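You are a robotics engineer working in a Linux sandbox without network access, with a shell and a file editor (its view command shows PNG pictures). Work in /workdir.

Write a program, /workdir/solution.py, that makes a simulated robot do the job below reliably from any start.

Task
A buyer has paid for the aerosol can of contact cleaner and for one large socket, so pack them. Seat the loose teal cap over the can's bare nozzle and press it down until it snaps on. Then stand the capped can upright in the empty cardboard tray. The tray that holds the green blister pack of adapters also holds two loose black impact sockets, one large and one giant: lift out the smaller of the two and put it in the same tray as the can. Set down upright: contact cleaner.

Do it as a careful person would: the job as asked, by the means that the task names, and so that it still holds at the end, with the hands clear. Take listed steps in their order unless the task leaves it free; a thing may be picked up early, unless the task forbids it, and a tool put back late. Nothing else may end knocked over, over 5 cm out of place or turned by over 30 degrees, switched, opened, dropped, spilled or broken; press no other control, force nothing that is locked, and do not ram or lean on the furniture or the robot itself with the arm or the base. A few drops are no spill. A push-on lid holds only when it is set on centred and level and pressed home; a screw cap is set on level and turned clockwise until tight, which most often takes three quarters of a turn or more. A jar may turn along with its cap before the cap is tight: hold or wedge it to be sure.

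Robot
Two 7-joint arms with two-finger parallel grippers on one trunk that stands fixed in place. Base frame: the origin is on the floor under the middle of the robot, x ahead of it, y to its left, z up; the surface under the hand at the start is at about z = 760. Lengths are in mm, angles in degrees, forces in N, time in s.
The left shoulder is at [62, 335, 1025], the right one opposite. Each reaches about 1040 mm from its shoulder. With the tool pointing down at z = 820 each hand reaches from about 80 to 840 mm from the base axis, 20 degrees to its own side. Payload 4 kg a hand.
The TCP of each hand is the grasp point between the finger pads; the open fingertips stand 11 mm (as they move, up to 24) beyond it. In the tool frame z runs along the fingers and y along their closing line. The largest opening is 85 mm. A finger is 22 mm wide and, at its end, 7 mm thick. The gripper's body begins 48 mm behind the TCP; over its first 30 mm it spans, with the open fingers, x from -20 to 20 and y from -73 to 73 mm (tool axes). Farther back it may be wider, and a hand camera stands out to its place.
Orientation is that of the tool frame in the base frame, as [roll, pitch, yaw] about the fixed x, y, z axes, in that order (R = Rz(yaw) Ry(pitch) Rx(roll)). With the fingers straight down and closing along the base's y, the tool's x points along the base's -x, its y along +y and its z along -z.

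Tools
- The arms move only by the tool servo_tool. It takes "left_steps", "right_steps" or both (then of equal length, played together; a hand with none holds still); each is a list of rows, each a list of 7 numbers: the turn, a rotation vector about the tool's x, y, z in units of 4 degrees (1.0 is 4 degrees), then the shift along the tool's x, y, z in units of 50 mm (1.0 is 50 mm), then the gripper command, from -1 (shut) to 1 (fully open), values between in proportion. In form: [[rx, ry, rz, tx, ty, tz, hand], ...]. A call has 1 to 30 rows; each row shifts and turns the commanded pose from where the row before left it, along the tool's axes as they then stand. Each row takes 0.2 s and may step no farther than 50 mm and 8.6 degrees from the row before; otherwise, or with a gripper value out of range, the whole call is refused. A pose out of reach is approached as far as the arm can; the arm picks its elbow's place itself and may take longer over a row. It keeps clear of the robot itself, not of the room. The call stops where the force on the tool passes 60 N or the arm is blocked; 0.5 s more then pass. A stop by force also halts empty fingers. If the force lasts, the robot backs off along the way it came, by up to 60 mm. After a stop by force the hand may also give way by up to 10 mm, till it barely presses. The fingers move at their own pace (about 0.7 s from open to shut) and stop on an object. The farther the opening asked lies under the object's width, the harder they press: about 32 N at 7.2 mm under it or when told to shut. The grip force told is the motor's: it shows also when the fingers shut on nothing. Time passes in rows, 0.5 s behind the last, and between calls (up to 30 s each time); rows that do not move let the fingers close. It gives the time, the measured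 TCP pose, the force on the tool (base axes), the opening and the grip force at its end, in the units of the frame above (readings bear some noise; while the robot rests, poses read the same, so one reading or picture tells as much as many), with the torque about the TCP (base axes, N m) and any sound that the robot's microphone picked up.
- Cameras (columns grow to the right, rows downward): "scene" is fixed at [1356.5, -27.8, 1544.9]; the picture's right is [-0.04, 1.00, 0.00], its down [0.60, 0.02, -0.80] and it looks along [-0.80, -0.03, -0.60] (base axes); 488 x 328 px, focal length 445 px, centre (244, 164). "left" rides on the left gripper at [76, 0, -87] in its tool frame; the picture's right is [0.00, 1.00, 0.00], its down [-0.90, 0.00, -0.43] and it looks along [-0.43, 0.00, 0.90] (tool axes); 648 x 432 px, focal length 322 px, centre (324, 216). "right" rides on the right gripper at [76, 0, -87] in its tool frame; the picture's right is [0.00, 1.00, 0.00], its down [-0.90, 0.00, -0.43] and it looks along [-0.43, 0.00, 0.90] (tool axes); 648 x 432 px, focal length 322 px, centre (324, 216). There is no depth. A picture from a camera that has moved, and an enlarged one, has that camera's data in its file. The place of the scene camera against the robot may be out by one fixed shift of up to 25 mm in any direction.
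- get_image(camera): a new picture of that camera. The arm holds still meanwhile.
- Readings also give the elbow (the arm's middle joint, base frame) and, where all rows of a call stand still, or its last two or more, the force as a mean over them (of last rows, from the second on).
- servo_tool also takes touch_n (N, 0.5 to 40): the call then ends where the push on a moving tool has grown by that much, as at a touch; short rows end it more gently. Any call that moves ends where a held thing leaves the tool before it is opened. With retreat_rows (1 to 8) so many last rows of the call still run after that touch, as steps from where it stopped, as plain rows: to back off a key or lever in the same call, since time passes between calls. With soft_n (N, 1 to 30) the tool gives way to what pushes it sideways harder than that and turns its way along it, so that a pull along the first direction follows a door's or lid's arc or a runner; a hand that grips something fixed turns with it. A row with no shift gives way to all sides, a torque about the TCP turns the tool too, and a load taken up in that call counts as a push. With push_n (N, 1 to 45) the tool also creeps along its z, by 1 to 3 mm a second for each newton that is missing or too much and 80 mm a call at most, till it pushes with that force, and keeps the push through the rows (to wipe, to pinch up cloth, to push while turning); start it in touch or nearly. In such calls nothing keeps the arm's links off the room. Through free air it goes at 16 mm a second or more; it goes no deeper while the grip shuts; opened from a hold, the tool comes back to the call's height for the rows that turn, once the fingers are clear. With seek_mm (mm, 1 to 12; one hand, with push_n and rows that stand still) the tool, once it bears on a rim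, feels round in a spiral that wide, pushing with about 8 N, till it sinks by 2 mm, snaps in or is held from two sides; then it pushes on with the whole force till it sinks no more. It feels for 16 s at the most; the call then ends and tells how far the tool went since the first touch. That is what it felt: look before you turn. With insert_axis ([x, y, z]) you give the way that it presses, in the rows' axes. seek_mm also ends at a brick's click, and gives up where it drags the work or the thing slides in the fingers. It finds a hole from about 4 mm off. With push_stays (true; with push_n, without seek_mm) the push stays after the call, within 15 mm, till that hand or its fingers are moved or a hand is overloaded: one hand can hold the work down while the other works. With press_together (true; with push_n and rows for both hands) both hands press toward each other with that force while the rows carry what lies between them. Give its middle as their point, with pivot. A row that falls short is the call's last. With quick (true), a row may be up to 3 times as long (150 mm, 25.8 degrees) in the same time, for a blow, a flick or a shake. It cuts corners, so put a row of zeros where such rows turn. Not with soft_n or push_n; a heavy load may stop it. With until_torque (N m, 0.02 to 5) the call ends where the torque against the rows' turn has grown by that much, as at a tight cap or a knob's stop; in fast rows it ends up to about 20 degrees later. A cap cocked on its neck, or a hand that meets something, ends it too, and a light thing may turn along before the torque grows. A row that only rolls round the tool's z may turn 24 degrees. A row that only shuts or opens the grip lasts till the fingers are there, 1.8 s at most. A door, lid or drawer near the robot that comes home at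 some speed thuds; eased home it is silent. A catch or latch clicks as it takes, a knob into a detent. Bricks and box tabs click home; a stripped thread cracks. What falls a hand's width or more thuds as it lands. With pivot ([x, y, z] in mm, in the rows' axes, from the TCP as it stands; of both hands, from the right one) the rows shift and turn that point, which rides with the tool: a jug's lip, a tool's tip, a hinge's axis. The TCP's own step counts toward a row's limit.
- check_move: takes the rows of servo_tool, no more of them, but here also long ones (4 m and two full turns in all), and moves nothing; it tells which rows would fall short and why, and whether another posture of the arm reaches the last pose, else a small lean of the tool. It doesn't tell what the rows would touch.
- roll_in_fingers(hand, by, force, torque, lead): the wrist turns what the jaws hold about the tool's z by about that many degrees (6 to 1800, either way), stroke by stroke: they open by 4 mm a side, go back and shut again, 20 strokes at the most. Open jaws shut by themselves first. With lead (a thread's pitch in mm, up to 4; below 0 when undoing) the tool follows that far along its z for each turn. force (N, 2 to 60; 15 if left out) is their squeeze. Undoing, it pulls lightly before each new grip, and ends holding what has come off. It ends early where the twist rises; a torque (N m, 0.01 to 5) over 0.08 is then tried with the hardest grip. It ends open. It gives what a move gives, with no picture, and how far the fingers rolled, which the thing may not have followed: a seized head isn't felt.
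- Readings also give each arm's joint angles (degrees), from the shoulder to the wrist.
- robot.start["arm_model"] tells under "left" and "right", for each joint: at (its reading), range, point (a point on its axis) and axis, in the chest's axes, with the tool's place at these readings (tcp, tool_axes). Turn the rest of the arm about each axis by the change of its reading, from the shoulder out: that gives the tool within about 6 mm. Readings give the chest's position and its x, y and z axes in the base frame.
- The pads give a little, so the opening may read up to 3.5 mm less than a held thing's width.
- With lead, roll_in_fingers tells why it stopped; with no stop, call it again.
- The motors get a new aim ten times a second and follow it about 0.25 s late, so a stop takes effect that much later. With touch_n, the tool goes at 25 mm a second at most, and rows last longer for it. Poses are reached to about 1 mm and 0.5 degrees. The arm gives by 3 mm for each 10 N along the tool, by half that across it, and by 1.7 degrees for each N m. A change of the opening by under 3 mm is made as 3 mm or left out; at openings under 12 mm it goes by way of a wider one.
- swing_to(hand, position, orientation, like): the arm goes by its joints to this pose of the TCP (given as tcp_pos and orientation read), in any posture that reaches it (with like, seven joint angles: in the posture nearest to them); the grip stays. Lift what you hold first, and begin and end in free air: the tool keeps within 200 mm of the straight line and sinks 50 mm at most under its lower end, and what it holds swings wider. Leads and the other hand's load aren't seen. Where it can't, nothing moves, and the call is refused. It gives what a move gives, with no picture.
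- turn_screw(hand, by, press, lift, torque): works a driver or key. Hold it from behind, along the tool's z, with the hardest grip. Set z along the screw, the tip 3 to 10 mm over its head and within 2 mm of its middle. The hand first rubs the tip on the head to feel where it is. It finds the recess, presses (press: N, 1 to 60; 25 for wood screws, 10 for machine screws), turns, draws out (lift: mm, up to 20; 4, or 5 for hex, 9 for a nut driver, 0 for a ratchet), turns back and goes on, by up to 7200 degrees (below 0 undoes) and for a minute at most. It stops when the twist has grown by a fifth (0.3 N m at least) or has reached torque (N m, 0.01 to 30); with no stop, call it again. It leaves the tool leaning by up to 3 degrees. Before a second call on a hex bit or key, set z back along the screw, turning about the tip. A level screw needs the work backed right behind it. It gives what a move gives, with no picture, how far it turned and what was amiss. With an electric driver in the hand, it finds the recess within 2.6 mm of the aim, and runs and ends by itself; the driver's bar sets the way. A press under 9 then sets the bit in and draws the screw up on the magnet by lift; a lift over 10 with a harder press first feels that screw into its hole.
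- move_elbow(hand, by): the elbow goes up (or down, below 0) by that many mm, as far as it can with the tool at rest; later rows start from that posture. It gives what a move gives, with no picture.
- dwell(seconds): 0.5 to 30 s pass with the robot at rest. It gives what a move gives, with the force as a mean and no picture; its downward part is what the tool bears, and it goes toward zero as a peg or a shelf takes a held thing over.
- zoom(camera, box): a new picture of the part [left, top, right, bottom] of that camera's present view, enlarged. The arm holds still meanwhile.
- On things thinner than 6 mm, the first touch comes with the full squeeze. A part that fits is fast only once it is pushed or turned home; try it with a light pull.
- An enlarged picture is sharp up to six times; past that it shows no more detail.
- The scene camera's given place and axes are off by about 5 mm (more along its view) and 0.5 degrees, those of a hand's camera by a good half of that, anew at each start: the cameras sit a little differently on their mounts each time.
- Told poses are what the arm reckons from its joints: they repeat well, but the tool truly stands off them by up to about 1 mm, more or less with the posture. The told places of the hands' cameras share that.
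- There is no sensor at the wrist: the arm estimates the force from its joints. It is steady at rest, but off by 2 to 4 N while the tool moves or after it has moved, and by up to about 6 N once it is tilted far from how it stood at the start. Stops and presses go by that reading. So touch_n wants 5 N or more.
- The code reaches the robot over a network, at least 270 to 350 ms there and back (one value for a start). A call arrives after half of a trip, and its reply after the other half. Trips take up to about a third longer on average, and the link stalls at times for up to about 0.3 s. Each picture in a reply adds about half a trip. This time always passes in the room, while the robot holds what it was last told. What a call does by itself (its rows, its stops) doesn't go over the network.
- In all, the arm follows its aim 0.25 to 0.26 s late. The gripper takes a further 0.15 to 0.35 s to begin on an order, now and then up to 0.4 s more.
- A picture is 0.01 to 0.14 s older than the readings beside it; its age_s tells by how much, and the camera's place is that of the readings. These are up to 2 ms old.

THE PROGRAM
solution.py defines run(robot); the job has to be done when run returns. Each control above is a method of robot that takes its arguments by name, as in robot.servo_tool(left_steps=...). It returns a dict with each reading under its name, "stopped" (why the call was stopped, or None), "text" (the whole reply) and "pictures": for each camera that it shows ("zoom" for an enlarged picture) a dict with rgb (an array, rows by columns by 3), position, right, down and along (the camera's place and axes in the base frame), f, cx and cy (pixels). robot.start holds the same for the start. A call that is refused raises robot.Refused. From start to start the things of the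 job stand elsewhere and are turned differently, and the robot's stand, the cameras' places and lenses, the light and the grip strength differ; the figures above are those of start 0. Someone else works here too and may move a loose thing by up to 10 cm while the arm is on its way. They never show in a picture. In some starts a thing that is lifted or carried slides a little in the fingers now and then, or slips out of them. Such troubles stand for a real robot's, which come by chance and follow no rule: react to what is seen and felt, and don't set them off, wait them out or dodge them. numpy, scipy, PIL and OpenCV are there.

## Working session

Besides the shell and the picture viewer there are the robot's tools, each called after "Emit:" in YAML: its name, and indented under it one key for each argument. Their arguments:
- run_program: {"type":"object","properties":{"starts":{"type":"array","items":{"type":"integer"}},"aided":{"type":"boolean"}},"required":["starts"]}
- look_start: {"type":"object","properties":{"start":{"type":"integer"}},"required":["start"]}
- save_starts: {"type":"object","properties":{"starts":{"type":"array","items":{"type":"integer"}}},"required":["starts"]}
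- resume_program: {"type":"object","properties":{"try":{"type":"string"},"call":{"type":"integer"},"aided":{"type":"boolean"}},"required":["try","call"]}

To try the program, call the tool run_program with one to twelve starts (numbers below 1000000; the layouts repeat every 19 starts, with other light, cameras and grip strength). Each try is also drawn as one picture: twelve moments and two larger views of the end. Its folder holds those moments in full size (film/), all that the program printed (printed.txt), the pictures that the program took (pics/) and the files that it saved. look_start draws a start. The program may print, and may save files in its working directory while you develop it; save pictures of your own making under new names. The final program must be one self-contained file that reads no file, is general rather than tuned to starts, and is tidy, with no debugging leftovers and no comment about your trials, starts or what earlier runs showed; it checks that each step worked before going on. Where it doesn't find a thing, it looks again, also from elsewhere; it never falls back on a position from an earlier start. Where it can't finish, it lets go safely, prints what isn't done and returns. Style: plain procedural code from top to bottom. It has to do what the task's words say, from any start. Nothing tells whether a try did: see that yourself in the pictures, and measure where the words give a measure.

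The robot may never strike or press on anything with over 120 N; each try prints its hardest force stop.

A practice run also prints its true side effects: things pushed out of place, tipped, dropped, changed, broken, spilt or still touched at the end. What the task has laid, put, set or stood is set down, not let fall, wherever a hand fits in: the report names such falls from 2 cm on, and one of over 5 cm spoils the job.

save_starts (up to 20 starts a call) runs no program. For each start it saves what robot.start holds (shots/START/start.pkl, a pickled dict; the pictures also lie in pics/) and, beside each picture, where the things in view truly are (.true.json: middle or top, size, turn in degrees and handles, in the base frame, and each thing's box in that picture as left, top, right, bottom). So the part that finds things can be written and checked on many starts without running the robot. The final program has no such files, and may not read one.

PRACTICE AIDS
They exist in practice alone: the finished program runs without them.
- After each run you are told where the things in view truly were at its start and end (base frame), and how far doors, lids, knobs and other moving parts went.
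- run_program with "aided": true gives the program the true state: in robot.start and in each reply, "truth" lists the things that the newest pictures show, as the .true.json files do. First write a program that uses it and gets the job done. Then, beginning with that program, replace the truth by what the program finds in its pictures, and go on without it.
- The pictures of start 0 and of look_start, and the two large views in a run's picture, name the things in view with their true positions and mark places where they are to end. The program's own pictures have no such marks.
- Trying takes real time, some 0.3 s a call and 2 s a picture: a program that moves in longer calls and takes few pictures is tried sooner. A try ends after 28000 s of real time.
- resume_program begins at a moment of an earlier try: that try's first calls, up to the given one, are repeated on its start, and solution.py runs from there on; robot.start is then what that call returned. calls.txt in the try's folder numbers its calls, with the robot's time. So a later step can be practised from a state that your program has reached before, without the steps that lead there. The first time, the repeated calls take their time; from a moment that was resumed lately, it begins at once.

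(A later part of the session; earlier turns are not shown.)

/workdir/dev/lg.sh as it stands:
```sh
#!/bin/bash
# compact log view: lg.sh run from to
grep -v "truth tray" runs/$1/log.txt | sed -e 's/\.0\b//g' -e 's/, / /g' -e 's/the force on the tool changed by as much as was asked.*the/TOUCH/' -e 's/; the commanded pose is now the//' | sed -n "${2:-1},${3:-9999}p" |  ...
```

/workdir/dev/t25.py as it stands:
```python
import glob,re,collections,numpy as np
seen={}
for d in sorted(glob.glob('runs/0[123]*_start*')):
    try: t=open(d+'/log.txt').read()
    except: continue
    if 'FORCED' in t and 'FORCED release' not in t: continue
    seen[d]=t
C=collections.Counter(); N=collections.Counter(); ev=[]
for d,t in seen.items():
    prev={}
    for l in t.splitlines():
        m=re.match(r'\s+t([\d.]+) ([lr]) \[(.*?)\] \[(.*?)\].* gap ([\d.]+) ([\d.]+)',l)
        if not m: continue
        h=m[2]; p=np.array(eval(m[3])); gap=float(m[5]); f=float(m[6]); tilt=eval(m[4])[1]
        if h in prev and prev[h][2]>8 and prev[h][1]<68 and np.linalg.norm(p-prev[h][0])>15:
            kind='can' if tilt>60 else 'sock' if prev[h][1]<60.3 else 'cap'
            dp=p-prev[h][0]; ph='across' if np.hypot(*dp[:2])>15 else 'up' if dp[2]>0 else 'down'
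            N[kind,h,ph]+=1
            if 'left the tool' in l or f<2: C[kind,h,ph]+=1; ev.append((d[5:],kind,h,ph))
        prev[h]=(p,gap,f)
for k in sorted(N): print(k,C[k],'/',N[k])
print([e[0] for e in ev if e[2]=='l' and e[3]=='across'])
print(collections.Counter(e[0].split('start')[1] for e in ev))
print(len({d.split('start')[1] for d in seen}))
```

View /workdir/runs/036_start1011/film.png

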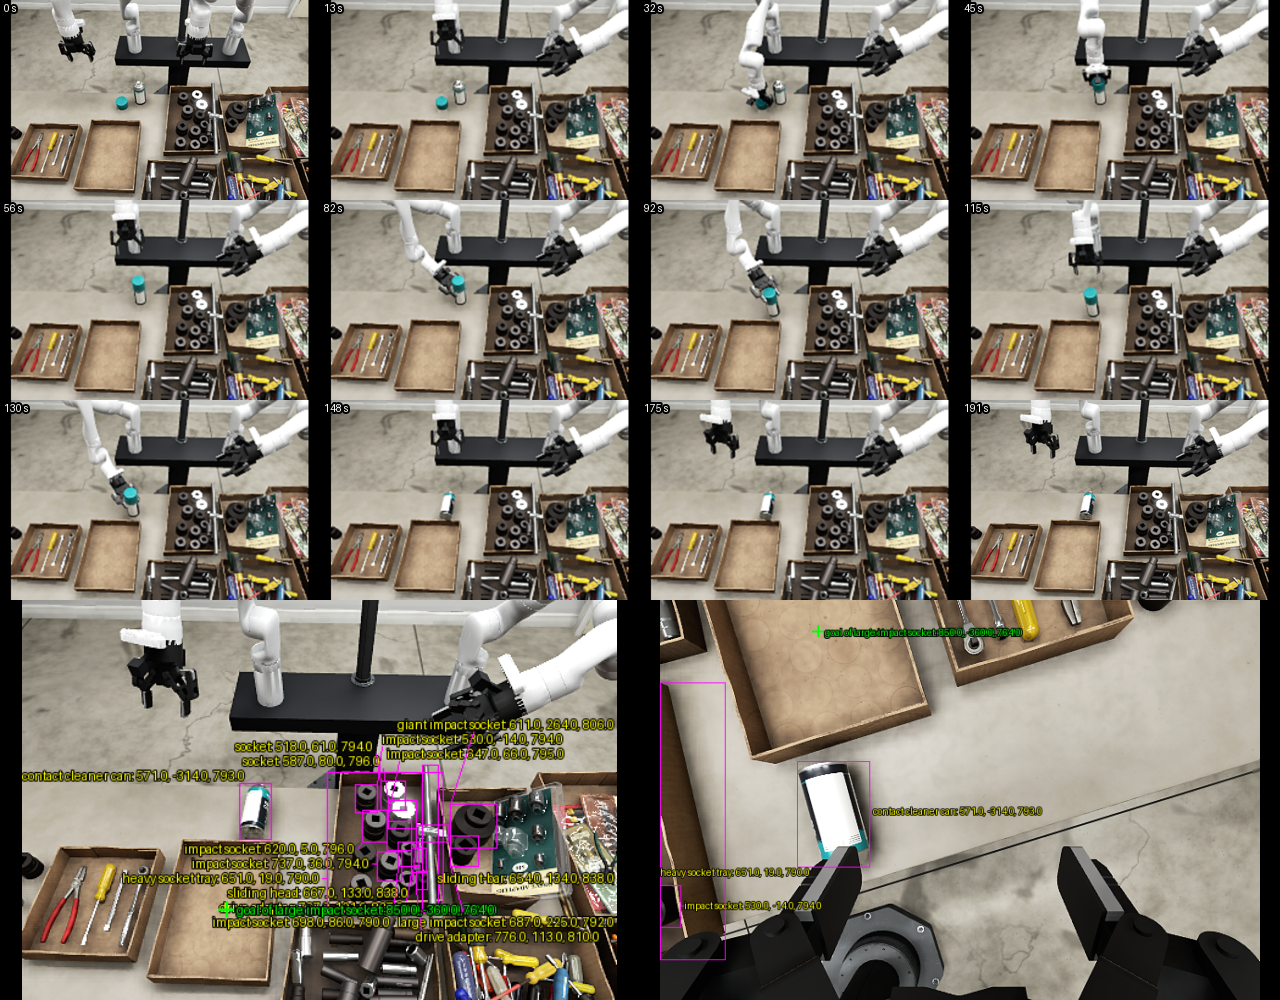

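```bash
cd /workdir && dev/lg.sh 036_start1011 56 128 | sed -e 's/J \[[^]]*\] el [0-9]*//' | cut -c1-150; python dev/t25.py
```

```text
    t77.6 r [477.1 -316 876.6] [55.3 70.1] F [0.1 -0.5 2.2] gap 84.7 0.1   
   find_close_cap ['pic15' 'arr' [523.1 -252.2 913 55.2 0]] -> [527.5 -246.3 911.4 55.2 2.3] 0.1s
    t80 r [522.2 -254.2 850.3] [55.4 69.9] F [-1.6 0.5 1.3] gap 84.7 0.1   
    t81.6 r [522 -254.5 850.6] [55.3 69.9] F [-0.5 0.4 1.3] gap 65.3 28.7   
   find_close_cap ['pic16' 'arr' [523.1 -252.2 913 55.3 0]] -> [525.5 -249.7 911.3 55.3 -1.2] 0.1s
    t84.5 r [521.3 -254.8 918.8] [55.2 70] F [-0.6 -0.4 -1.6] gap 65.3 28.8   
        truth can [ 523. -252.  909.] tilt 0 yaw -137
        truth lid [ 523. -252.  981.] tilt 0 yaw -46
   find_close_cap ['pic18' 'arr' [522.4 -252.5 981.2 55.2 0]] -> [524.6 -250.2 979.4 55.2 -1.7] 0.1s
   side_yaw [[903.5 -361.9 919.7]] -> -1.8 0.0s
    t86.7 r [632.4 -285.4 921.6] [39 70] F [-4.3 0.9 2.8] gap 67.2 28.8   
        truth can [ 616. -291.  843.] tilt 5 yaw -146
        truth lid [ 622. -293.  915.] tilt 5 yaw -56
    t87.7 r [631.6 -284.9 921.4] [38.5 70.1] F [-3.7 0.8 7.5] gap 67.2 27.9   
   find_close_cap ['pic20' 'arr' [633.3 -283 983.8 38.5 0]] -> [624.3 -291.2 911.8 38.5 1.6] 0.1s
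    t90 r [615.1 -281.5 919.3] [38.5 70] F [1.9 -1 1.7] gap 66.5 28.2   
        truth can [ 605. -288.  841.] tilt 1 yaw -146
        truth lid [ 605. -289.  913.] tilt 1 yaw -56
    t91 r [612.9 -280.6 919.5] [38.6 70] F [1.1 -1.8 1] gap 66 28.3   
    t92 r [613.5 -279 920.2] [38.7 70.1] F [-0.3 -0.2 -3.2] gap 66 28.1   
        truth can [ 603. -283.  842.] tilt 2 yaw -146
        truth lid [ 604. -286.  914.] tilt 2 yaw -55
    t93.7 r [614.1 -278.4 919.7] [38.1 70.1] F [0 0.2 1.6] gap 66 28.2   TOUCH  
        truth can [ 605. -284.  841.] tilt 1 yaw -147
        truth lid [ 605. -286.  914.] tilt 1 yaw -56
   find_close_cap ['pic21' 'arr' [615.8 -276.5 982.1 38.1 0]] -> [607.2 -284.2 910.5 38.1 0.3] 0.1s
    t95.7 r [614.1 -279.9 919.6] [38.1 70.1] F [-0.4 -0.4 0.4] gap 85.2 0.1   
        truth can [ 604. -283.  841.] tilt 0 yaw -146
        truth lid [ 604. -283.  913.] tilt 0 yaw -55
PRINT Trying again: the can slid in the fingers
    t98.1 r [562.6 -320.2 943.6] [38.1 70.1] F [0.7 -0.6 -0.4] gap 85.2 0   
    t99.3 r [562.4 -320.4 984.9] [38 70] F [-0.8 0 -1] gap 85.2 0   
    t100.5 r [562.8 -320.3 1060.5] [38.5 70.2] F [0.1 0 -0.3] gap 85.2 0   
    t108.4 r [769.5 -357.2 1099.3] [-2 25.2] F [0.2 0.3 -1] gap 85.2 0.1   
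    t109.5 r [769.7 -357.5 1100.2] [-1.6 24.7] F [-1.8 -0.3 -3.1] gap 85.2 0   
   find_tray ['pic22' [849.4 -360 787 0.1 0] 132 [-29.9 -14.9 0.1 15.1 30.1] 0.7] -> [848.6 -360.2 787 0.1 0] 0.1s
    t112.6 r [498.8 -280.4 1100] [7.3 25.5] F [-1 -0.9 -1.7] gap 85.2 0   
   find_cap ['pic23' 890] -> [602.5 -282.8 913 0 0] 0.0s
    t114.7 r [571.7 -286.2 1042.7] [5.2 24.7] F [-0.1 0.7 -1.2] gap 85.2 0.1   
   find_cap ['pic24' 890] -> [602.8 -282.7 913 0 0] 0.0s
   side_yaw [[602.8 -282.7 913 0 0]] -> 40.5 0.0s
    t116.3 r [570.7 -286.4 1060.3] [5.3 24.6] F [-0.8 -1.1 -1.3] gap 85.2 0   
    t123.7 r [543.4 -333.4 1059.6] [40.3 70] F [0 -2 0.5] gap 85.2 0.1   
    t125.5 r [543.7 -333.2 877] [40.4 70.1] F [-0.3 -0.9 1.6] gap 85.2 0.1   
   find_close_cap ['pic25' 'arr' [602.8 -282.7 913 40.5 0]] -> [607.9 -279 911.5 40.5 0.8] 0.1s
    t127.8 r [600.2 -284.7 849.9] [40.5 69.9] F [-1.7 -1.1 1.9] gap 85.2 0.2   
    t129.5 r [600.2 -285 850] [40.3 69.9] F [-1.6 -1.9 2.4] gap 65.3 28.6   
   find_close_cap ['pic26' 'arr' [602.8 -282.7 913 40.3 0]] -> [605.5 -280.5 911.1 40.3 -1.2] 0.1s
    t132.3 r [599.9 -284.2 919.1] [40.4 69.8] F [-0.3 1 -3.4] gap 65.3 28.7   
        truth can [ 603. -282.  910.] tilt 0 yaw -146
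        truth lid [ 603. -281.  982.] tilt 0 yaw -55
   find_close_cap ['pic28' 'arr' [602.5 -281.9 982.1 40.4 0]] -> [605.1 -280 980.1 40.4 -1.7] 0.1s
   side_yaw [[901.1 -362.1 919.1]] -> -1.8 0.0s
    t134.2 r [644 -295.8 919.9] [34.3 70.3] F [-1.2 0 -0.3] gap 64.8 28.8   
        truth can [ 634. -301.  846.] tilt 13 yaw -157
        truth lid [ 648. -293.  916.] tilt 13 yaw -66
   find_close_cap ['pic30' 'arr' [646.9 -293.8 982.9 34.3 0]] -> [658.7 -284.1 905.2 34.3 17] 0.1s
    t137 r [644 -296.5 993.9] [34.3 70.2] F [-1.7 -0.7 -3.2] gap 64.8 28.4   
        truth can [ 634. -302.  920.] tilt 13 yaw -157
        truth lid [ 648. -294.  991.] tilt 13 yaw -66
   find_close_cap ['pic31' 'arr' [646.9 -294.5 1056.9 34.3 0]] -> [652 -290.1 984.6 34.3 6.6] 0.1s
   side_yaw [[898.2 -364.3 989.4]] -> -2 0.0s
    t139.6 r [687.6 -306.4 992.5] [28.4 70.1] F [-1.1 -0.6 -1] gap 52.3 0.1   the held thing left the tool pop
        truth can [ 660. -314.  891.] tilt 14 yaw -174
        truth lid [ 664. -319.  967.] tilt 24 yaw -103
PRINT Trying again: the held thing slipped out
    t141.2 r [687.2 -306.4 992.5] [28.4 70.1] F [-1.3 -1.6 -0.7] gap 85.2 0.1   
        truth can [ 657. -315.  891.] tilt 14 yaw -171
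        truth lid [ 662. -318.  967.] tilt 24 yaw -98
    t142.3 r [687.3 -306.8 1059.1] [28.2 70] F [-1.8 -1.4 -1.4] gap 85.2 0.1   thud
        truth can [ 571. -314.  793.] tilt 90 yaw -92
    t148.1 r [499.5 -279.5 1100.2] [6.9 25.2] F [-0.3 -2.4 -2.3] gap 85.2 0   thud thud
    t149.2 r [500.9 -280.6 1099.6] [7.4 24.7] F [-1.2 -2 -1.3] gap 85.2 0.1   
('can', 'r', 'across') 1 / 426
('can', 'r', 'down') 0 / 91
('can', 'r', 'up') 0 / 110
('cap', 'r', 'across') 2 / 153
('cap', 'r', 'down') 0 / 78
('cap', 'r', 'up') 0 / 75
('sock', 'l', 'across') 3 / 62
('sock', 'l', 'down') 4 / 93
('sock', 'l', 'up') 8 / 70
('sock', 'r', 'across') 9 / 82
('sock', 'r', 'down') 0 / 97
('sock', 'r', 'up') 12 / 88
['010_start13', '015_start13', '015_start15']
Counter({'13': 5, '18': 4, '51': 4, '533': 4, '534': 3, '1016': 3, '1': 2, '531': 2, '1006': 2, '15': 1, '19': 1, '21': 1, '52': 1, '501': 1, '537': 1, '1011': 1, '1012': 1, '1013': 1, '1017': 1})
60
```

```bash
cd /workdir && dev/lg.sh 036_start1016 160 235 | sed -e 's/J \[[^]]*\] el [0-9]*//' | cut -c1-150; echo ...; dev/lg.sh 036_start1016 300 347 | sed -e 's/J \[[^]]*\] el [0-9]*//' | cut -c1-150
```

```text
    t208.3 r [607 -70.1 872.9] [72.8 -0.1] F [-1.9 -1.8 1.7] gap 74.5 0   
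   find_socket ['pic46' [607.2 -71 788 67.9 0] 110 'bench'] -> [607.3 -70.8 788 67.1 0] 0.1s
    t212.6 r [607.4 -70.4 802.8] [72.8 -0.1] F [0.6 -1.4 -0.9] gap 74.5 0.1   
    t214.5 r [607.5 -70.3 803.2] [72.8 -0.1] F [-0.1 -1.2 0.2] gap 59.7 31.7   
   find_tray ['pic47' [799.9 -260.4 787 0.4 0] 132 [-14.6 0.4 15.4] 0.6 0.6] -> None 0.1s
   place_for_socket [[799.9 -260.4 787 0.4 0] [845.3 -256.7 917 0 0] 43.2 0] -> [719.7 -220.9 807.2] 0.0s
    t216.8 r [607.2 -70.7 874.4] [72.8 -0] F [-0.4 -1.1 -7.4] gap 59.7 31.6   
        truth sock [607. -71. 859.] tilt 1 yaw 157
    t218.5 r [660.8 -141.9 875.6] [42.9 0.2] F [-0.6 -0.5 -0.8] gap 48.4 0.1   the held thing left the tool 
        truth can [ 847. -265.  844.] tilt 0 yaw 37
        truth sock [ 644. -117.  788.] tilt 0 yaw 119
        truth lid [ 847. -265.  916.] tilt 0 yaw -58
PRINT Trying again: the held thing slipped out
    t220.1 r [660.8 -142 875.8] [43 0.2] F [-1 -1 -0.6] gap 85 0.1   
    t222.6 r [660.4 -142.5 945.8] [43 0.4] F [0.3 -1.5 -2.7] gap 85 0.1   
    t223.6 r [660.7 -142.8 984.5] [43 0.4] F [-0.7 -1.2 -1.7] gap 85 0   
    t229.2 l [601 109.9 1099.4] [-22.7 24.9] F [0.5 0.9 -1.2] gap 84.6 0.1   
    t232 l [598.9 109.7 1120.6] [-84.9 55.1] F [-1.2 1 -1.9] gap 84.6 0.2   
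    t234.3 r [499 -278.6 1099.7] [7.2 25] F [0.2 -2.4 0.2] gap 85 0   
   find_socket ['pic48' [560 -330] 420 'bench'] -> [642.8 -115.6 788 28.9 0] 0.6s
    t238.4 r [614.2 -127.9 986.1] [20.6 24.8] F [-0.7 -0.6 -0.5] gap 85 0.1   
   find_socket ['pic49' [642.8 -115.6 788 28.9 0] 110 'bench'] -> [644.1 -116.6 788 29.4 0] 0.1s
   place_for_socket [[799.9 -260.4 787 0.4 0] [845.3 -256.7 917 0 0] 43 25] -> [720.1 -280.9 807] 0.0s
   least_tilt ['right' [720.1 -280.9 807]] -> 0 0.0s
   least_tilt ['right' [644.1 -116.6 788 29.4 0] 30] -> 0 0.0s
   roomiest_yaw ['right' 'socket' 'pic49' [644.1 -116.6 788 29.4 0] [644.1 -116.6 803] 0 [845.3 -256.7 917 0 0]] -> -50.6 0.0s
    t242 r [614.5 -128 984.9] [20.5 24.8] F [-0.8 -0.9 -0.5] gap 74.5 0   
    t245.2 r [644 -115.9 985] [-50.4 0.1] F [-2 -1.9 -1.3] gap 74.5 0   
    t246.8 r [644.2 -116.1 872.6] [-50.3 0.1] F [0.5 -1.1 -2.5] gap 74.5 0.1   
   find_socket ['pic51' [644.1 -116.6 788 29.4 0] 110 'bench'] -> [644.3 -116.8 788 29.1 0] 0.1s
    t251.3 r [643.5 -115.9 802.5] [-50.3 0.1] F [0.7 -0.4 0.1] gap 74.5 0.2   
    t252.8 r [643.6 -116 803.3] [-50.3 0.1] F [-1.4 -1.4 0.6] gap 58.9 32.1   
   find_tray ['pic52' [799.9 -260.4 787 0.4 0] 132 [-14.6 0.4 15.4] 0.6 0.7] -> None 0.1s
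   place_for_socket [[799.9 -260.4 787 0.4 0] [845.3 -256.7 917 0 0] 43.3 0] -> [719.7 -220.9 807.3] 0.0s
    t254.9 r [643.6 -116.6 875.2] [-50.3 0.1] F [0.2 -0.7 -7.9] gap 58.9 31.5   
        truth sock [ 644. -117.  860.] tilt 0 yaw 118
    t257.4 r [705.3 -201.4 875.4] [-1.7 0.2] F [0.4 -0.8 0.6] gap 48.4 0.2   the held thing left the tool 
        truth sock [ 690. -201.  794.] tilt 92 yaw -175
PRINT Trying again: the held thing slipped out
    t259.1 r [705.4 -201.5 875.6] [-1.8 0.2] F [0 -1 0.5] gap 85 0.1   
    t261.6 r [705.3 -201.5 945.1] [-1.8 0.3] F [0.4 -0.5 -0.3] gap 85 0.1   
    t262.7 r [705.3 -201.2 984.6] [-1.8 0.4] F [-1.3 0.1 -2.6] gap 85 0   
    t264.6 l [599.4 110.4 1120.9] [-84.9 55.1] F [-0.5 0.8 -1.5] gap 84.6 0.2   
    t266.9 r [499.4 -279.9 1098.5] [7.3 24.9] F [2.2 -1.7 -0.5] gap 85 0.1   
   find_socket ['pic53' [560 -330] 420 'bench'] -> None 0.6s
   find_fallen_socket ['pic53' [560 -330] 420 'bench'] -> None 0.3s
   find_socket ['pic53' [799.9 -260.4 787 0.4 0] 190 'card'] -> None 0.2s
   find_fallen_socket ['pic53' [799.9 -260.4 787 0.4 0] 190 'card'] -> None 0.2s
   find_socket ['pic54' [560 -330] 420 'bench'] -> None 0.9s
   find_fallen_socket ['pic54' [560 -330] 420 'bench'] -> None 0.4s
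   find_socket ['pic54' [799.9 -260.4 787 0.4 0] 190 'card'] -> None 0.4s
   find_fallen_socket ['pic54' [799.9 -260.4 787 0.4 0] 190 'card'] -> [694 -207.9 794 5.2 90] 0.1s
    t274.1 r [662.9 -215.5 987.7] [11.2 25.2] F [-0.7 -1.3 -2.2] gap 85 0.1   
    t275.9 r [663.3 -212.3 984.5] [11.2 25.1] F [-1.1 -1.2 -1.3] gap 85 0.1   
    t277 r [662.9 -215.3 984.6] [11.6 24.6] F [-1.5 -2.5 -1.4] gap 85 0   
   find_socket ['pic55' [694 -207.9 794 5.2 90] 110 'bench'] -> None 0.1s
   find_fallen_socket ['pic55' [694 -207.9 794 5.2 90] 110 'bench'] -> [688.7 -183.9 790 3.5 90] 0.2s
    t279.8 r [657.5 -191.5 984.6] [13.6 25.1] F [1.2 -0.7 -0.6] gap 85 0.1   
   find_socket ['pic56' [688.7 -183.9 790 3.5 90] 110 'bench'] -> None 0.1s
   find_fallen_socket ['pic56' [688.7 -183.9 790 3.5 90] 110 'bench'] -> [689.6 -201.6 790 93.7 90] 0.2s
    t284.7 r [439.7 -328 1099.6] [0.6 25.1] F [-0.3 -2.3 -2.2] gap 85 0.2   
    t285.7 r [440.5 -330 1100.8] [0.6 25.1] F [-0.2 -2.9 -2] gap 85 0.1   
    t289.3 r [656.7 -208.6 985.9] [12.2 25.1] F [-0.3 -1.9 -1.8] gap 85 0   
   find_socket ['pic59' [689.6 -201.6 790 93.7 90] 110 'bench'] -> None 0.1s
   find_fallen_socket ['pic59' [689.6 -201.6 790 93.7 90] 110 'bench'] -> [688.6 -184.5 790 3.8 90] 0.1s
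   least_tilt ['right' [688.6 -184.5 790 3.8 90] 45] -> 0 0.0s
   roomiest_yaw ['right' 'socket' 'pic59' [688.6 -184.5 790 3.8 90] [688.6 -184.5 797] 0 [845.3 -256.7 917 0 0]] -> 93.8 0.0s
    t292.6 r [656.6 -208.5 984.9] [12.2 25.1] F [-0.5 -1.6 -1.7] gap 74.5 0   
    t295.8 r [688.7 -184.5 984.2] [94 0.2] F [0.8 -1.1 -1.6] gap 74.5 0   
    t297.5 r [688.9 -184.5 868.1] [93.8 0.2] F [-0.8 -1.1 -0.8] gap 74.5 0.2   
PRINT Trying again: the socket isn't where it was seen
    t300.6 r [688.7 -184.6 937.3] [93.9 0.4] F [0 -0.2 -0.4] gap 74.5 0.1   
    t301.9 r [688.5 -184.2 985] [93.9 0.3] F [-1.5 -1.1 -0.8] gap 74.5 0.1   
    t303.1 l [599.3 110 1119.7] [-85.4 54.8] F [-2 1.9 -3] gap 84.6 0.1   
    t306.5 r [500.6 -279.9 1100] [7.4 25.2] F [0.7 -2.4 -2.4] gap 74.5 0   
   find_socket ['pic61' [560 -330] 420 'bench'] -> None 0.7s
...
   find_socket ['pic79' [799.9 -260.4 787 0.4 0] 190 'card'] -> None 0.3s
   find_fallen_socket ['pic79' [799.9 -260.4 787 0.4 0] 190 'card'] -> [689.5 -201.3 794 93.5 90] 0.3s
    t383.7 r [440.3 -330.6 1098.9] [0.8 25] F [1.1 -2 -2] gap 74.5 0.1   
    t387.5 r [657.8 -207.6 985.8] [12 25.2] F [0.9 -1.5 0] gap 74.5 0.1   
   find_socket ['pic82' [689.5 -201.3 794 93.5 90] 110 'bench'] -> None 0.0s
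   find_fallen_socket ['pic82' [689.5 -201.3 794 93.5 90] 110 'bench'] -> [689 -186.2 790 93.2 90] 0.1s
   least_tilt ['right' [689 -186.2 790 93.2 90] 45] -> 0 0.0s
   roomiest_yaw ['right' 'socket' 'pic82' [689 -186.2 790 93.2 90] [689 -186.2 797] 0 [845.3 -256.7 917 0 0]] -> 93.2 0.0s
    t392.5 r [689.7 -186.6 983.7] [93 0] F [-1.5 0.1 -0.6] gap 74.5 0   
    t394.1 r [689.2 -186.4 867.4] [93 0] F [-1.4 -1.9 1.5] gap 74.5 0.1   
    t398.5 r [689.8 -186.1 796.7] [93.1 0.2] F [-0.3 -0.4 -0.7] gap 74.5 0   
    t400 r [689.6 -185.8 796.6] [93.1 -0.3] F [0.3 -0.2 0.4] gap 58.5 30.3   
        truth sock [ 690. -201.  793.] tilt 91 yaw -176
    t401.8 r [690.5 -185.8 869.7] [93.1 0] F [0.4 -0.5 0.1] gap 48.4 0   the held thing left the tool 
        truth sock [ 691. -202.  792.] tilt 180 yaw -114
PRINT Trying again: the held thing slipped out
    t403.4 r [690.6 -185.9 870] [93 -0] F [0.2 -0.2 -0.4] gap 85 0   
    t405.7 r [690.2 -186 940.4] [93 -0] F [-0.6 -2.2 0.3] gap 85 0   
    t407.1 r [690.1 -185.4 984.1] [93 0.2] F [-1.6 -1.9 -0.1] gap 85 0.3   
    t408.3 l [600.2 110.1 1120.5] [-84.9 55.1] F [-0.2 1.6 -3.1] gap 84.6 0.1   
    t411.5 r [499.5 -280.5 1100.9] [6.9 25.1] F [1.2 -0.8 -0.4] gap 85 0   
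   find_socket ['pic84' [560 -330] 420 'bench'] -> None 0.8s
   find_fallen_socket ['pic84' [560 -330] 420 'bench'] -> None 0.5s
   find_socket ['pic84' [799.9 -260.4 787 0.4 0] 190 'card'] -> None 0.2s
   find_fallen_socket ['pic84' [799.9 -260.4 787 0.4 0] 190 'card'] -> [691.4 -200.6 792 0 180] 0.2s
    t416.6 r [659.2 -206.6 986] [12.3 24.9] F [1.3 -1.4 0.3] gap 85 0   
   find_socket ['pic85' [691.4 -200.6 792 0 180] 110 'bench'] -> None 0.1s
   find_fallen_socket ['pic85' [691.4 -200.6 792 0 180] 110 'bench'] -> None 0.2s
   find_socket ['pic85' [799.9 -260.4 787 0.4 0] 190 'card'] -> None 0.3s
   find_fallen_socket ['pic85' [799.9 -260.4 787 0.4 0] 190 'card'] -> None 0.5s
PRINT Trying again: the thing isn't where it was seen
    t419.5 l [599.9 109.8 1120.2] [-84.9 55.1] F [-0.5 1 -2.1] gap 84.6 0.1   
    t422.3 r [501.3 -278.3 1099.1] [7.6 24.8] F [-0.1 -0.6 -0.5] gap 85 0   
    t423.4 r [499.5 -280 1100.4] [7 25.3] F [0.1 -1.1 0] gap 85 0.1   
   find_socket ['pic86' [560 -330] 420 'bench'] -> None 0.7s
   find_fallen_socket ['pic86' [560 -330] 420 'bench'] -> None 0.4s
   find_socket ['pic86' [799.9 -260.4 787 0.4 0] 190 'card'] -> None 0.2s
   find_fallen_socket ['pic86' [799.9 -260.4 787 0.4 0] 190 'card'] -> [691.7 -200.8 792 0 180] 0.2s
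    t428.3 r [660.2 -209.6 984.8] [11.5 24.7] F [-0.7 -0.8 -1.5] gap 85 0.1   
    t430.1 r [659.9 -206.5 984.4] [12.4 25.2] F [0.4 -0.7 -1.3] gap 85 0   
   find_socket ['pic87' [691.7 -200.8 792 0 180] 110 'bench'] -> None 0.1s
   find_fallen_socket ['pic87' [691.7 -200.8 792 0 180] 110 'bench'] -> None 0.3s
   find_socket ['pic87' [799.9 -260.4 787 0.4 0] 190 'card'] -> None 0.3s
   find_fallen_socket ['pic87' [799.9 -260.4 787 0.4 0] 190 'card'] -> None 0.4s
PRINT Trying again: the thing isn't where it was seen
    t432.9 l [599.9 109.8 1120.2] [-84.9 55.1] F [-1.7 0.4 -1.8] gap 84.6 0.2   
    t435.1 r [499.8 -279.7 1100.4] [7.3 24.8] F [0.8 -3.4 -0.8] gap 85 0.1   
   find_socket ['pic88' [560 -330] 420 'bench'] -> None 0.6s
```

```bash
cd /workdir && cat dev/t12.py; cat dev/reg.py | head -60; python dev/t12.py rgb 036_start1016:53 036_start1016:55 036_start1016:59 036_start1016:82 036_start1016:83 036_start1016:85
```

```text
import sys,os; sys.path.insert(0,'dev')
os.environ.setdefault('MAXP','70')
from reg import *
ims=[]; cache={}
layers=sys.argv[1].split(',')
for a in sys.argv[2:]:
    d,n,*name=a.split(':'); name=name[0] if name else 'none'; d='runs/'+d
    if (d,name) not in cache: cache[d,name]=pics(d,name); print(d,S.state['cast'])
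    pic=cache[d,name]['pic'+n]
    row=[pic['rgb'][...,::-1]]+[cv2.cvtColor((np.nan_to_num(pic[l],nan=.5)*255).clip(0,255).astype(np.uint8),cv2.COLOR_GRAY2BGR) for l in layers]
    ims.append(np.hstack(row))
cv2.imwrite('/tmp/a.png',cv2.resize(np.vstack(ims),None,fx=.75,fy=.75,interpolation=cv2.INTER_AREA))
"""replays the finder calls of logged runs on the saved pictures, optionally with a synthetic camera change"""
import sys,glob,pickle,re,ast,collections,types,os,numpy as np,cv2
from multiprocessing import Pool
SRC=os.environ.get('SRC','src')
S=types.ModuleType('S'); exec(''.join(open(SRC+'/'+f).read() for f in ['a_head.py','b_geom.py','c_see.py']),S.__dict__)
FX={'none':(1,1,1,0,0),'warm':(1.25,1,0.85,0,0),'cold':(0.78,1,1.25,0,0),'mag':(1.12,0.95,1.15,0,0),'green':(0.9,1.08,0.9,0,0),
    'bright':(1.25,1.25,1.25,0,0),'dark':(.6,.6,.6,0,0),'blur':(1,1,1,1.1,0),'grain':(1,1,1,0,7)}
def fx(rgb,name,rng):
    r,g,b,bl,n=FX[name]
    if name=='none': return rgb
    im=rgb.astype(np.float32)*np.float32([r,g,b])
    if bl: im=cv2.GaussianBlur(im,(0,0),bl)
    if n: im=im+rng.normal(0,n,im.shape)
    return im.clip(0,255).round().astype(np.uint8)
def pics(d,name):
    S.state['cast']={}; rng=np.random.default_rng(0); out={}
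    for f in sorted(glob.glob(d+'/p[0-9]*.pkl'))[:int(os.environ.get('MAXP',60))]:
        p=pickle.load(open(f,'rb')); h=p['cam']; r=p['r']
        ax=S.Rotation.from_euler('xyz',r[h+'_orientation'],degrees=True).as_matrix()
        pic=S.add_layers(dict(p['pic'],rgb=fx(p['pic']['rgb'],name,rng)),h,np.array(r[h+'_tcp_pos']),ax,r[h+'_finger_gap'])
        pic['ax']=ax; pic['T']=p['T']
        out['pic%d'%int(os.path.basename(f)[1:4])]=pic
    return out
def one(job):
    d,name=job; P=pics(d,name); res=[]
    for line in open(d+'/log.txt'):
        m=re.match(r'\s+(find_\w+) (\[.*\]) -> (.*) [\d.]+s$',line)
        if not m: continue
        fn=m[1]
        try: a=eval(m[2].replace("'arr'","None")); old=eval(m[3])
        except Exception: continue
        if a[0] not in P or not hasattr(S,fn): continue
        pic=P[a[0]]; args=[np.array(x,float) if isinstance(x,list) else x for x in a[1:]]
        if fn=='find_close_cap': args[0]=S.SQUEEZED_CAP_SHAPE if pic['ax'][2,2]<-0.85 else S.CAP_AND_BAND_SHAPE
        try: new=getattr(S,fn)(pic,*args)
        except Exception as e: res.append((fn,'err',0,d,a[0],repr(e))); continue
        k='both' if old is not None and new is not None else 'lost' if old is not None else 'gain' if new is not None else 'none'
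        res.append((fn,k,float(np.linalg.norm(np.array(old[:3])-new[:3])) if k=='both' else 0,d,a[0],None if new is None else np.round(new,1).tolist()))
    return res
if __name__=='__main__':
    names=sys.argv[1].split(','); dirs=sys.argv[2:]
    for name in names:
        with Pool(2) as p: res=sum(p.map(one,[(d,name) for d in dirs]),[])
        print('==',name)
        for fn in sorted({r[0] for r in res}):
            rs=[r for r in res if r[0]==fn]; c=collections.Counter(r[1] for r in rs); dev=[r[2] for r in rs if r[1]=='both'] or [0]
            print('  %-19s'%fn,' '.join('%s %d'%kv for kv in sorted(c.items())),' dev med %.1f p95 %.1f max %.1f'%(np.median(dev),np.percentile(dev,95),max(dev)),
                  ' '.join(r[3].split('start')[1]+':'+r[4][3:] for r in rs if r[1] in('lost','err') or r[2]>(25 if fn in('find_pack','find_tray') else 8))[:110])
runs/036_start1016 {'left': array([1.0428665 , 0.9976557 , 0.95913225], dtype=float32), 'right': array([1.0187798 , 1.0009654 , 0.98032427], dtype=float32)}Traceback (most recent call last):
  File "/workdir/dev/t12.py", line 10, in <module>
    row=[pic['rgb'][...,::-1]]+[cv2.cvtColor((np.nan_to_num(pic[l],nan=.5)*255).clip(0,255).astype(np.uint8),cv2.COLOR_GRAY2BGR) for l in layers]
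                                ~~~~~~~~~~~~^^^^^^^^^^^^^^^^^^^^^^^^^^^^^^^^^^^^^^^^^^^^^^^^^^^^^^^^^^^^^^^^^^^^^^^^^^^^^^^^^^^^
cv2.error: OpenCV(4.12.0) /io/opencv/modules/imgproc/src/color.simd_helpers.hpp:92: error: (-15:Bad number of channels) in function 'cv::impl::{anonymous}::CvtHelper<VScn, VDcn, VDepth, sizePolicy>::CvtHelper(cv::InputArray, cv::OutputArray, int) [with VScn = cv::impl::{anonymous}::Set<1>; VDcn = cv::impl::{anonymous}::Set<3, 4>; VDepth = cv::impl::{anonymous}::Set<0, 2, 5>; cv::impl::{anonymous}::SizePolicy sizePolicy = cv::impl::<unnamed>::NONE; cv::InputArray = const cv::_InputArray&; cv::OutputArray = const cv::_OutputArray&]'
> Invalid number of channels in input image:
>     'VScn::contains(scn)'
> where
>     'scn' is 3
```

View /tmp/a.png

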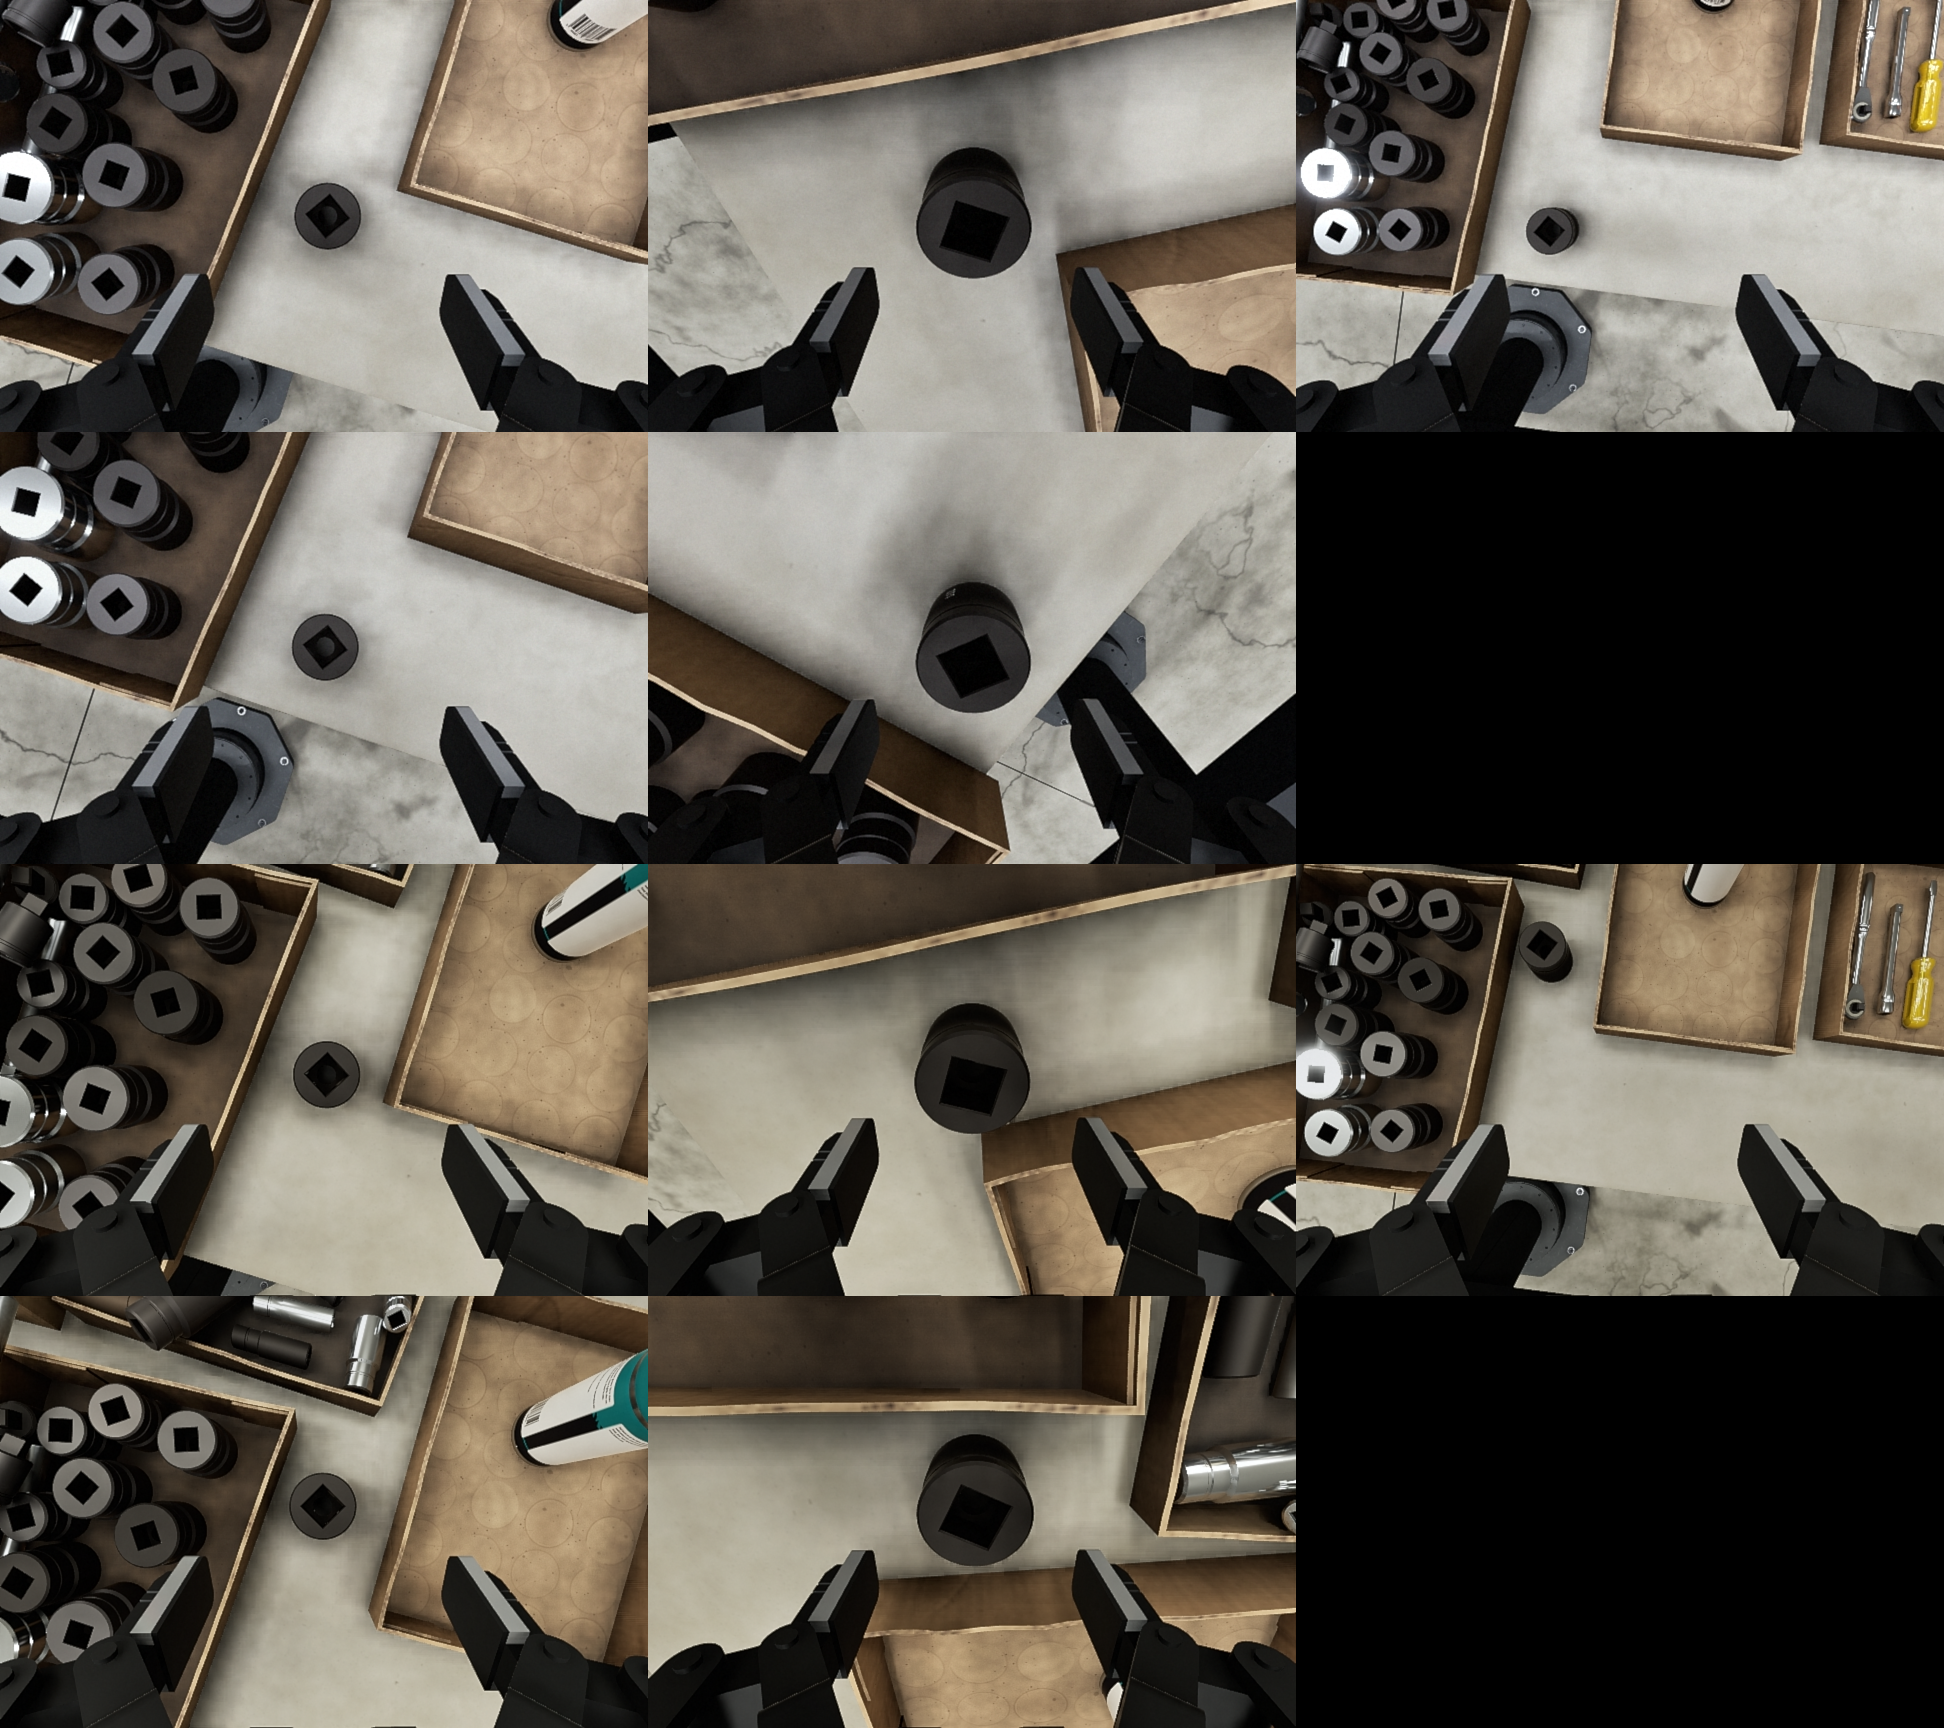

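```bash
cd /workdir && rm /tmp/a.png; MAXP=90 python dev/t12.py black,bench 036_start1016:53 036_start1016:55 036_start1016:85 | tail -1; ls -la /tmp/a.png
```

```text
runs/036_start1016 {'left': array([1.0428665 , 0.9976557 , 0.95913225], dtype=float32), 'right': array([1.0187798 , 1.0009654 , 0.98032427], dtype=float32)}
-rw-r--r-- 1 agent agent 1048564 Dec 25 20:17 /tmp/a.png
```

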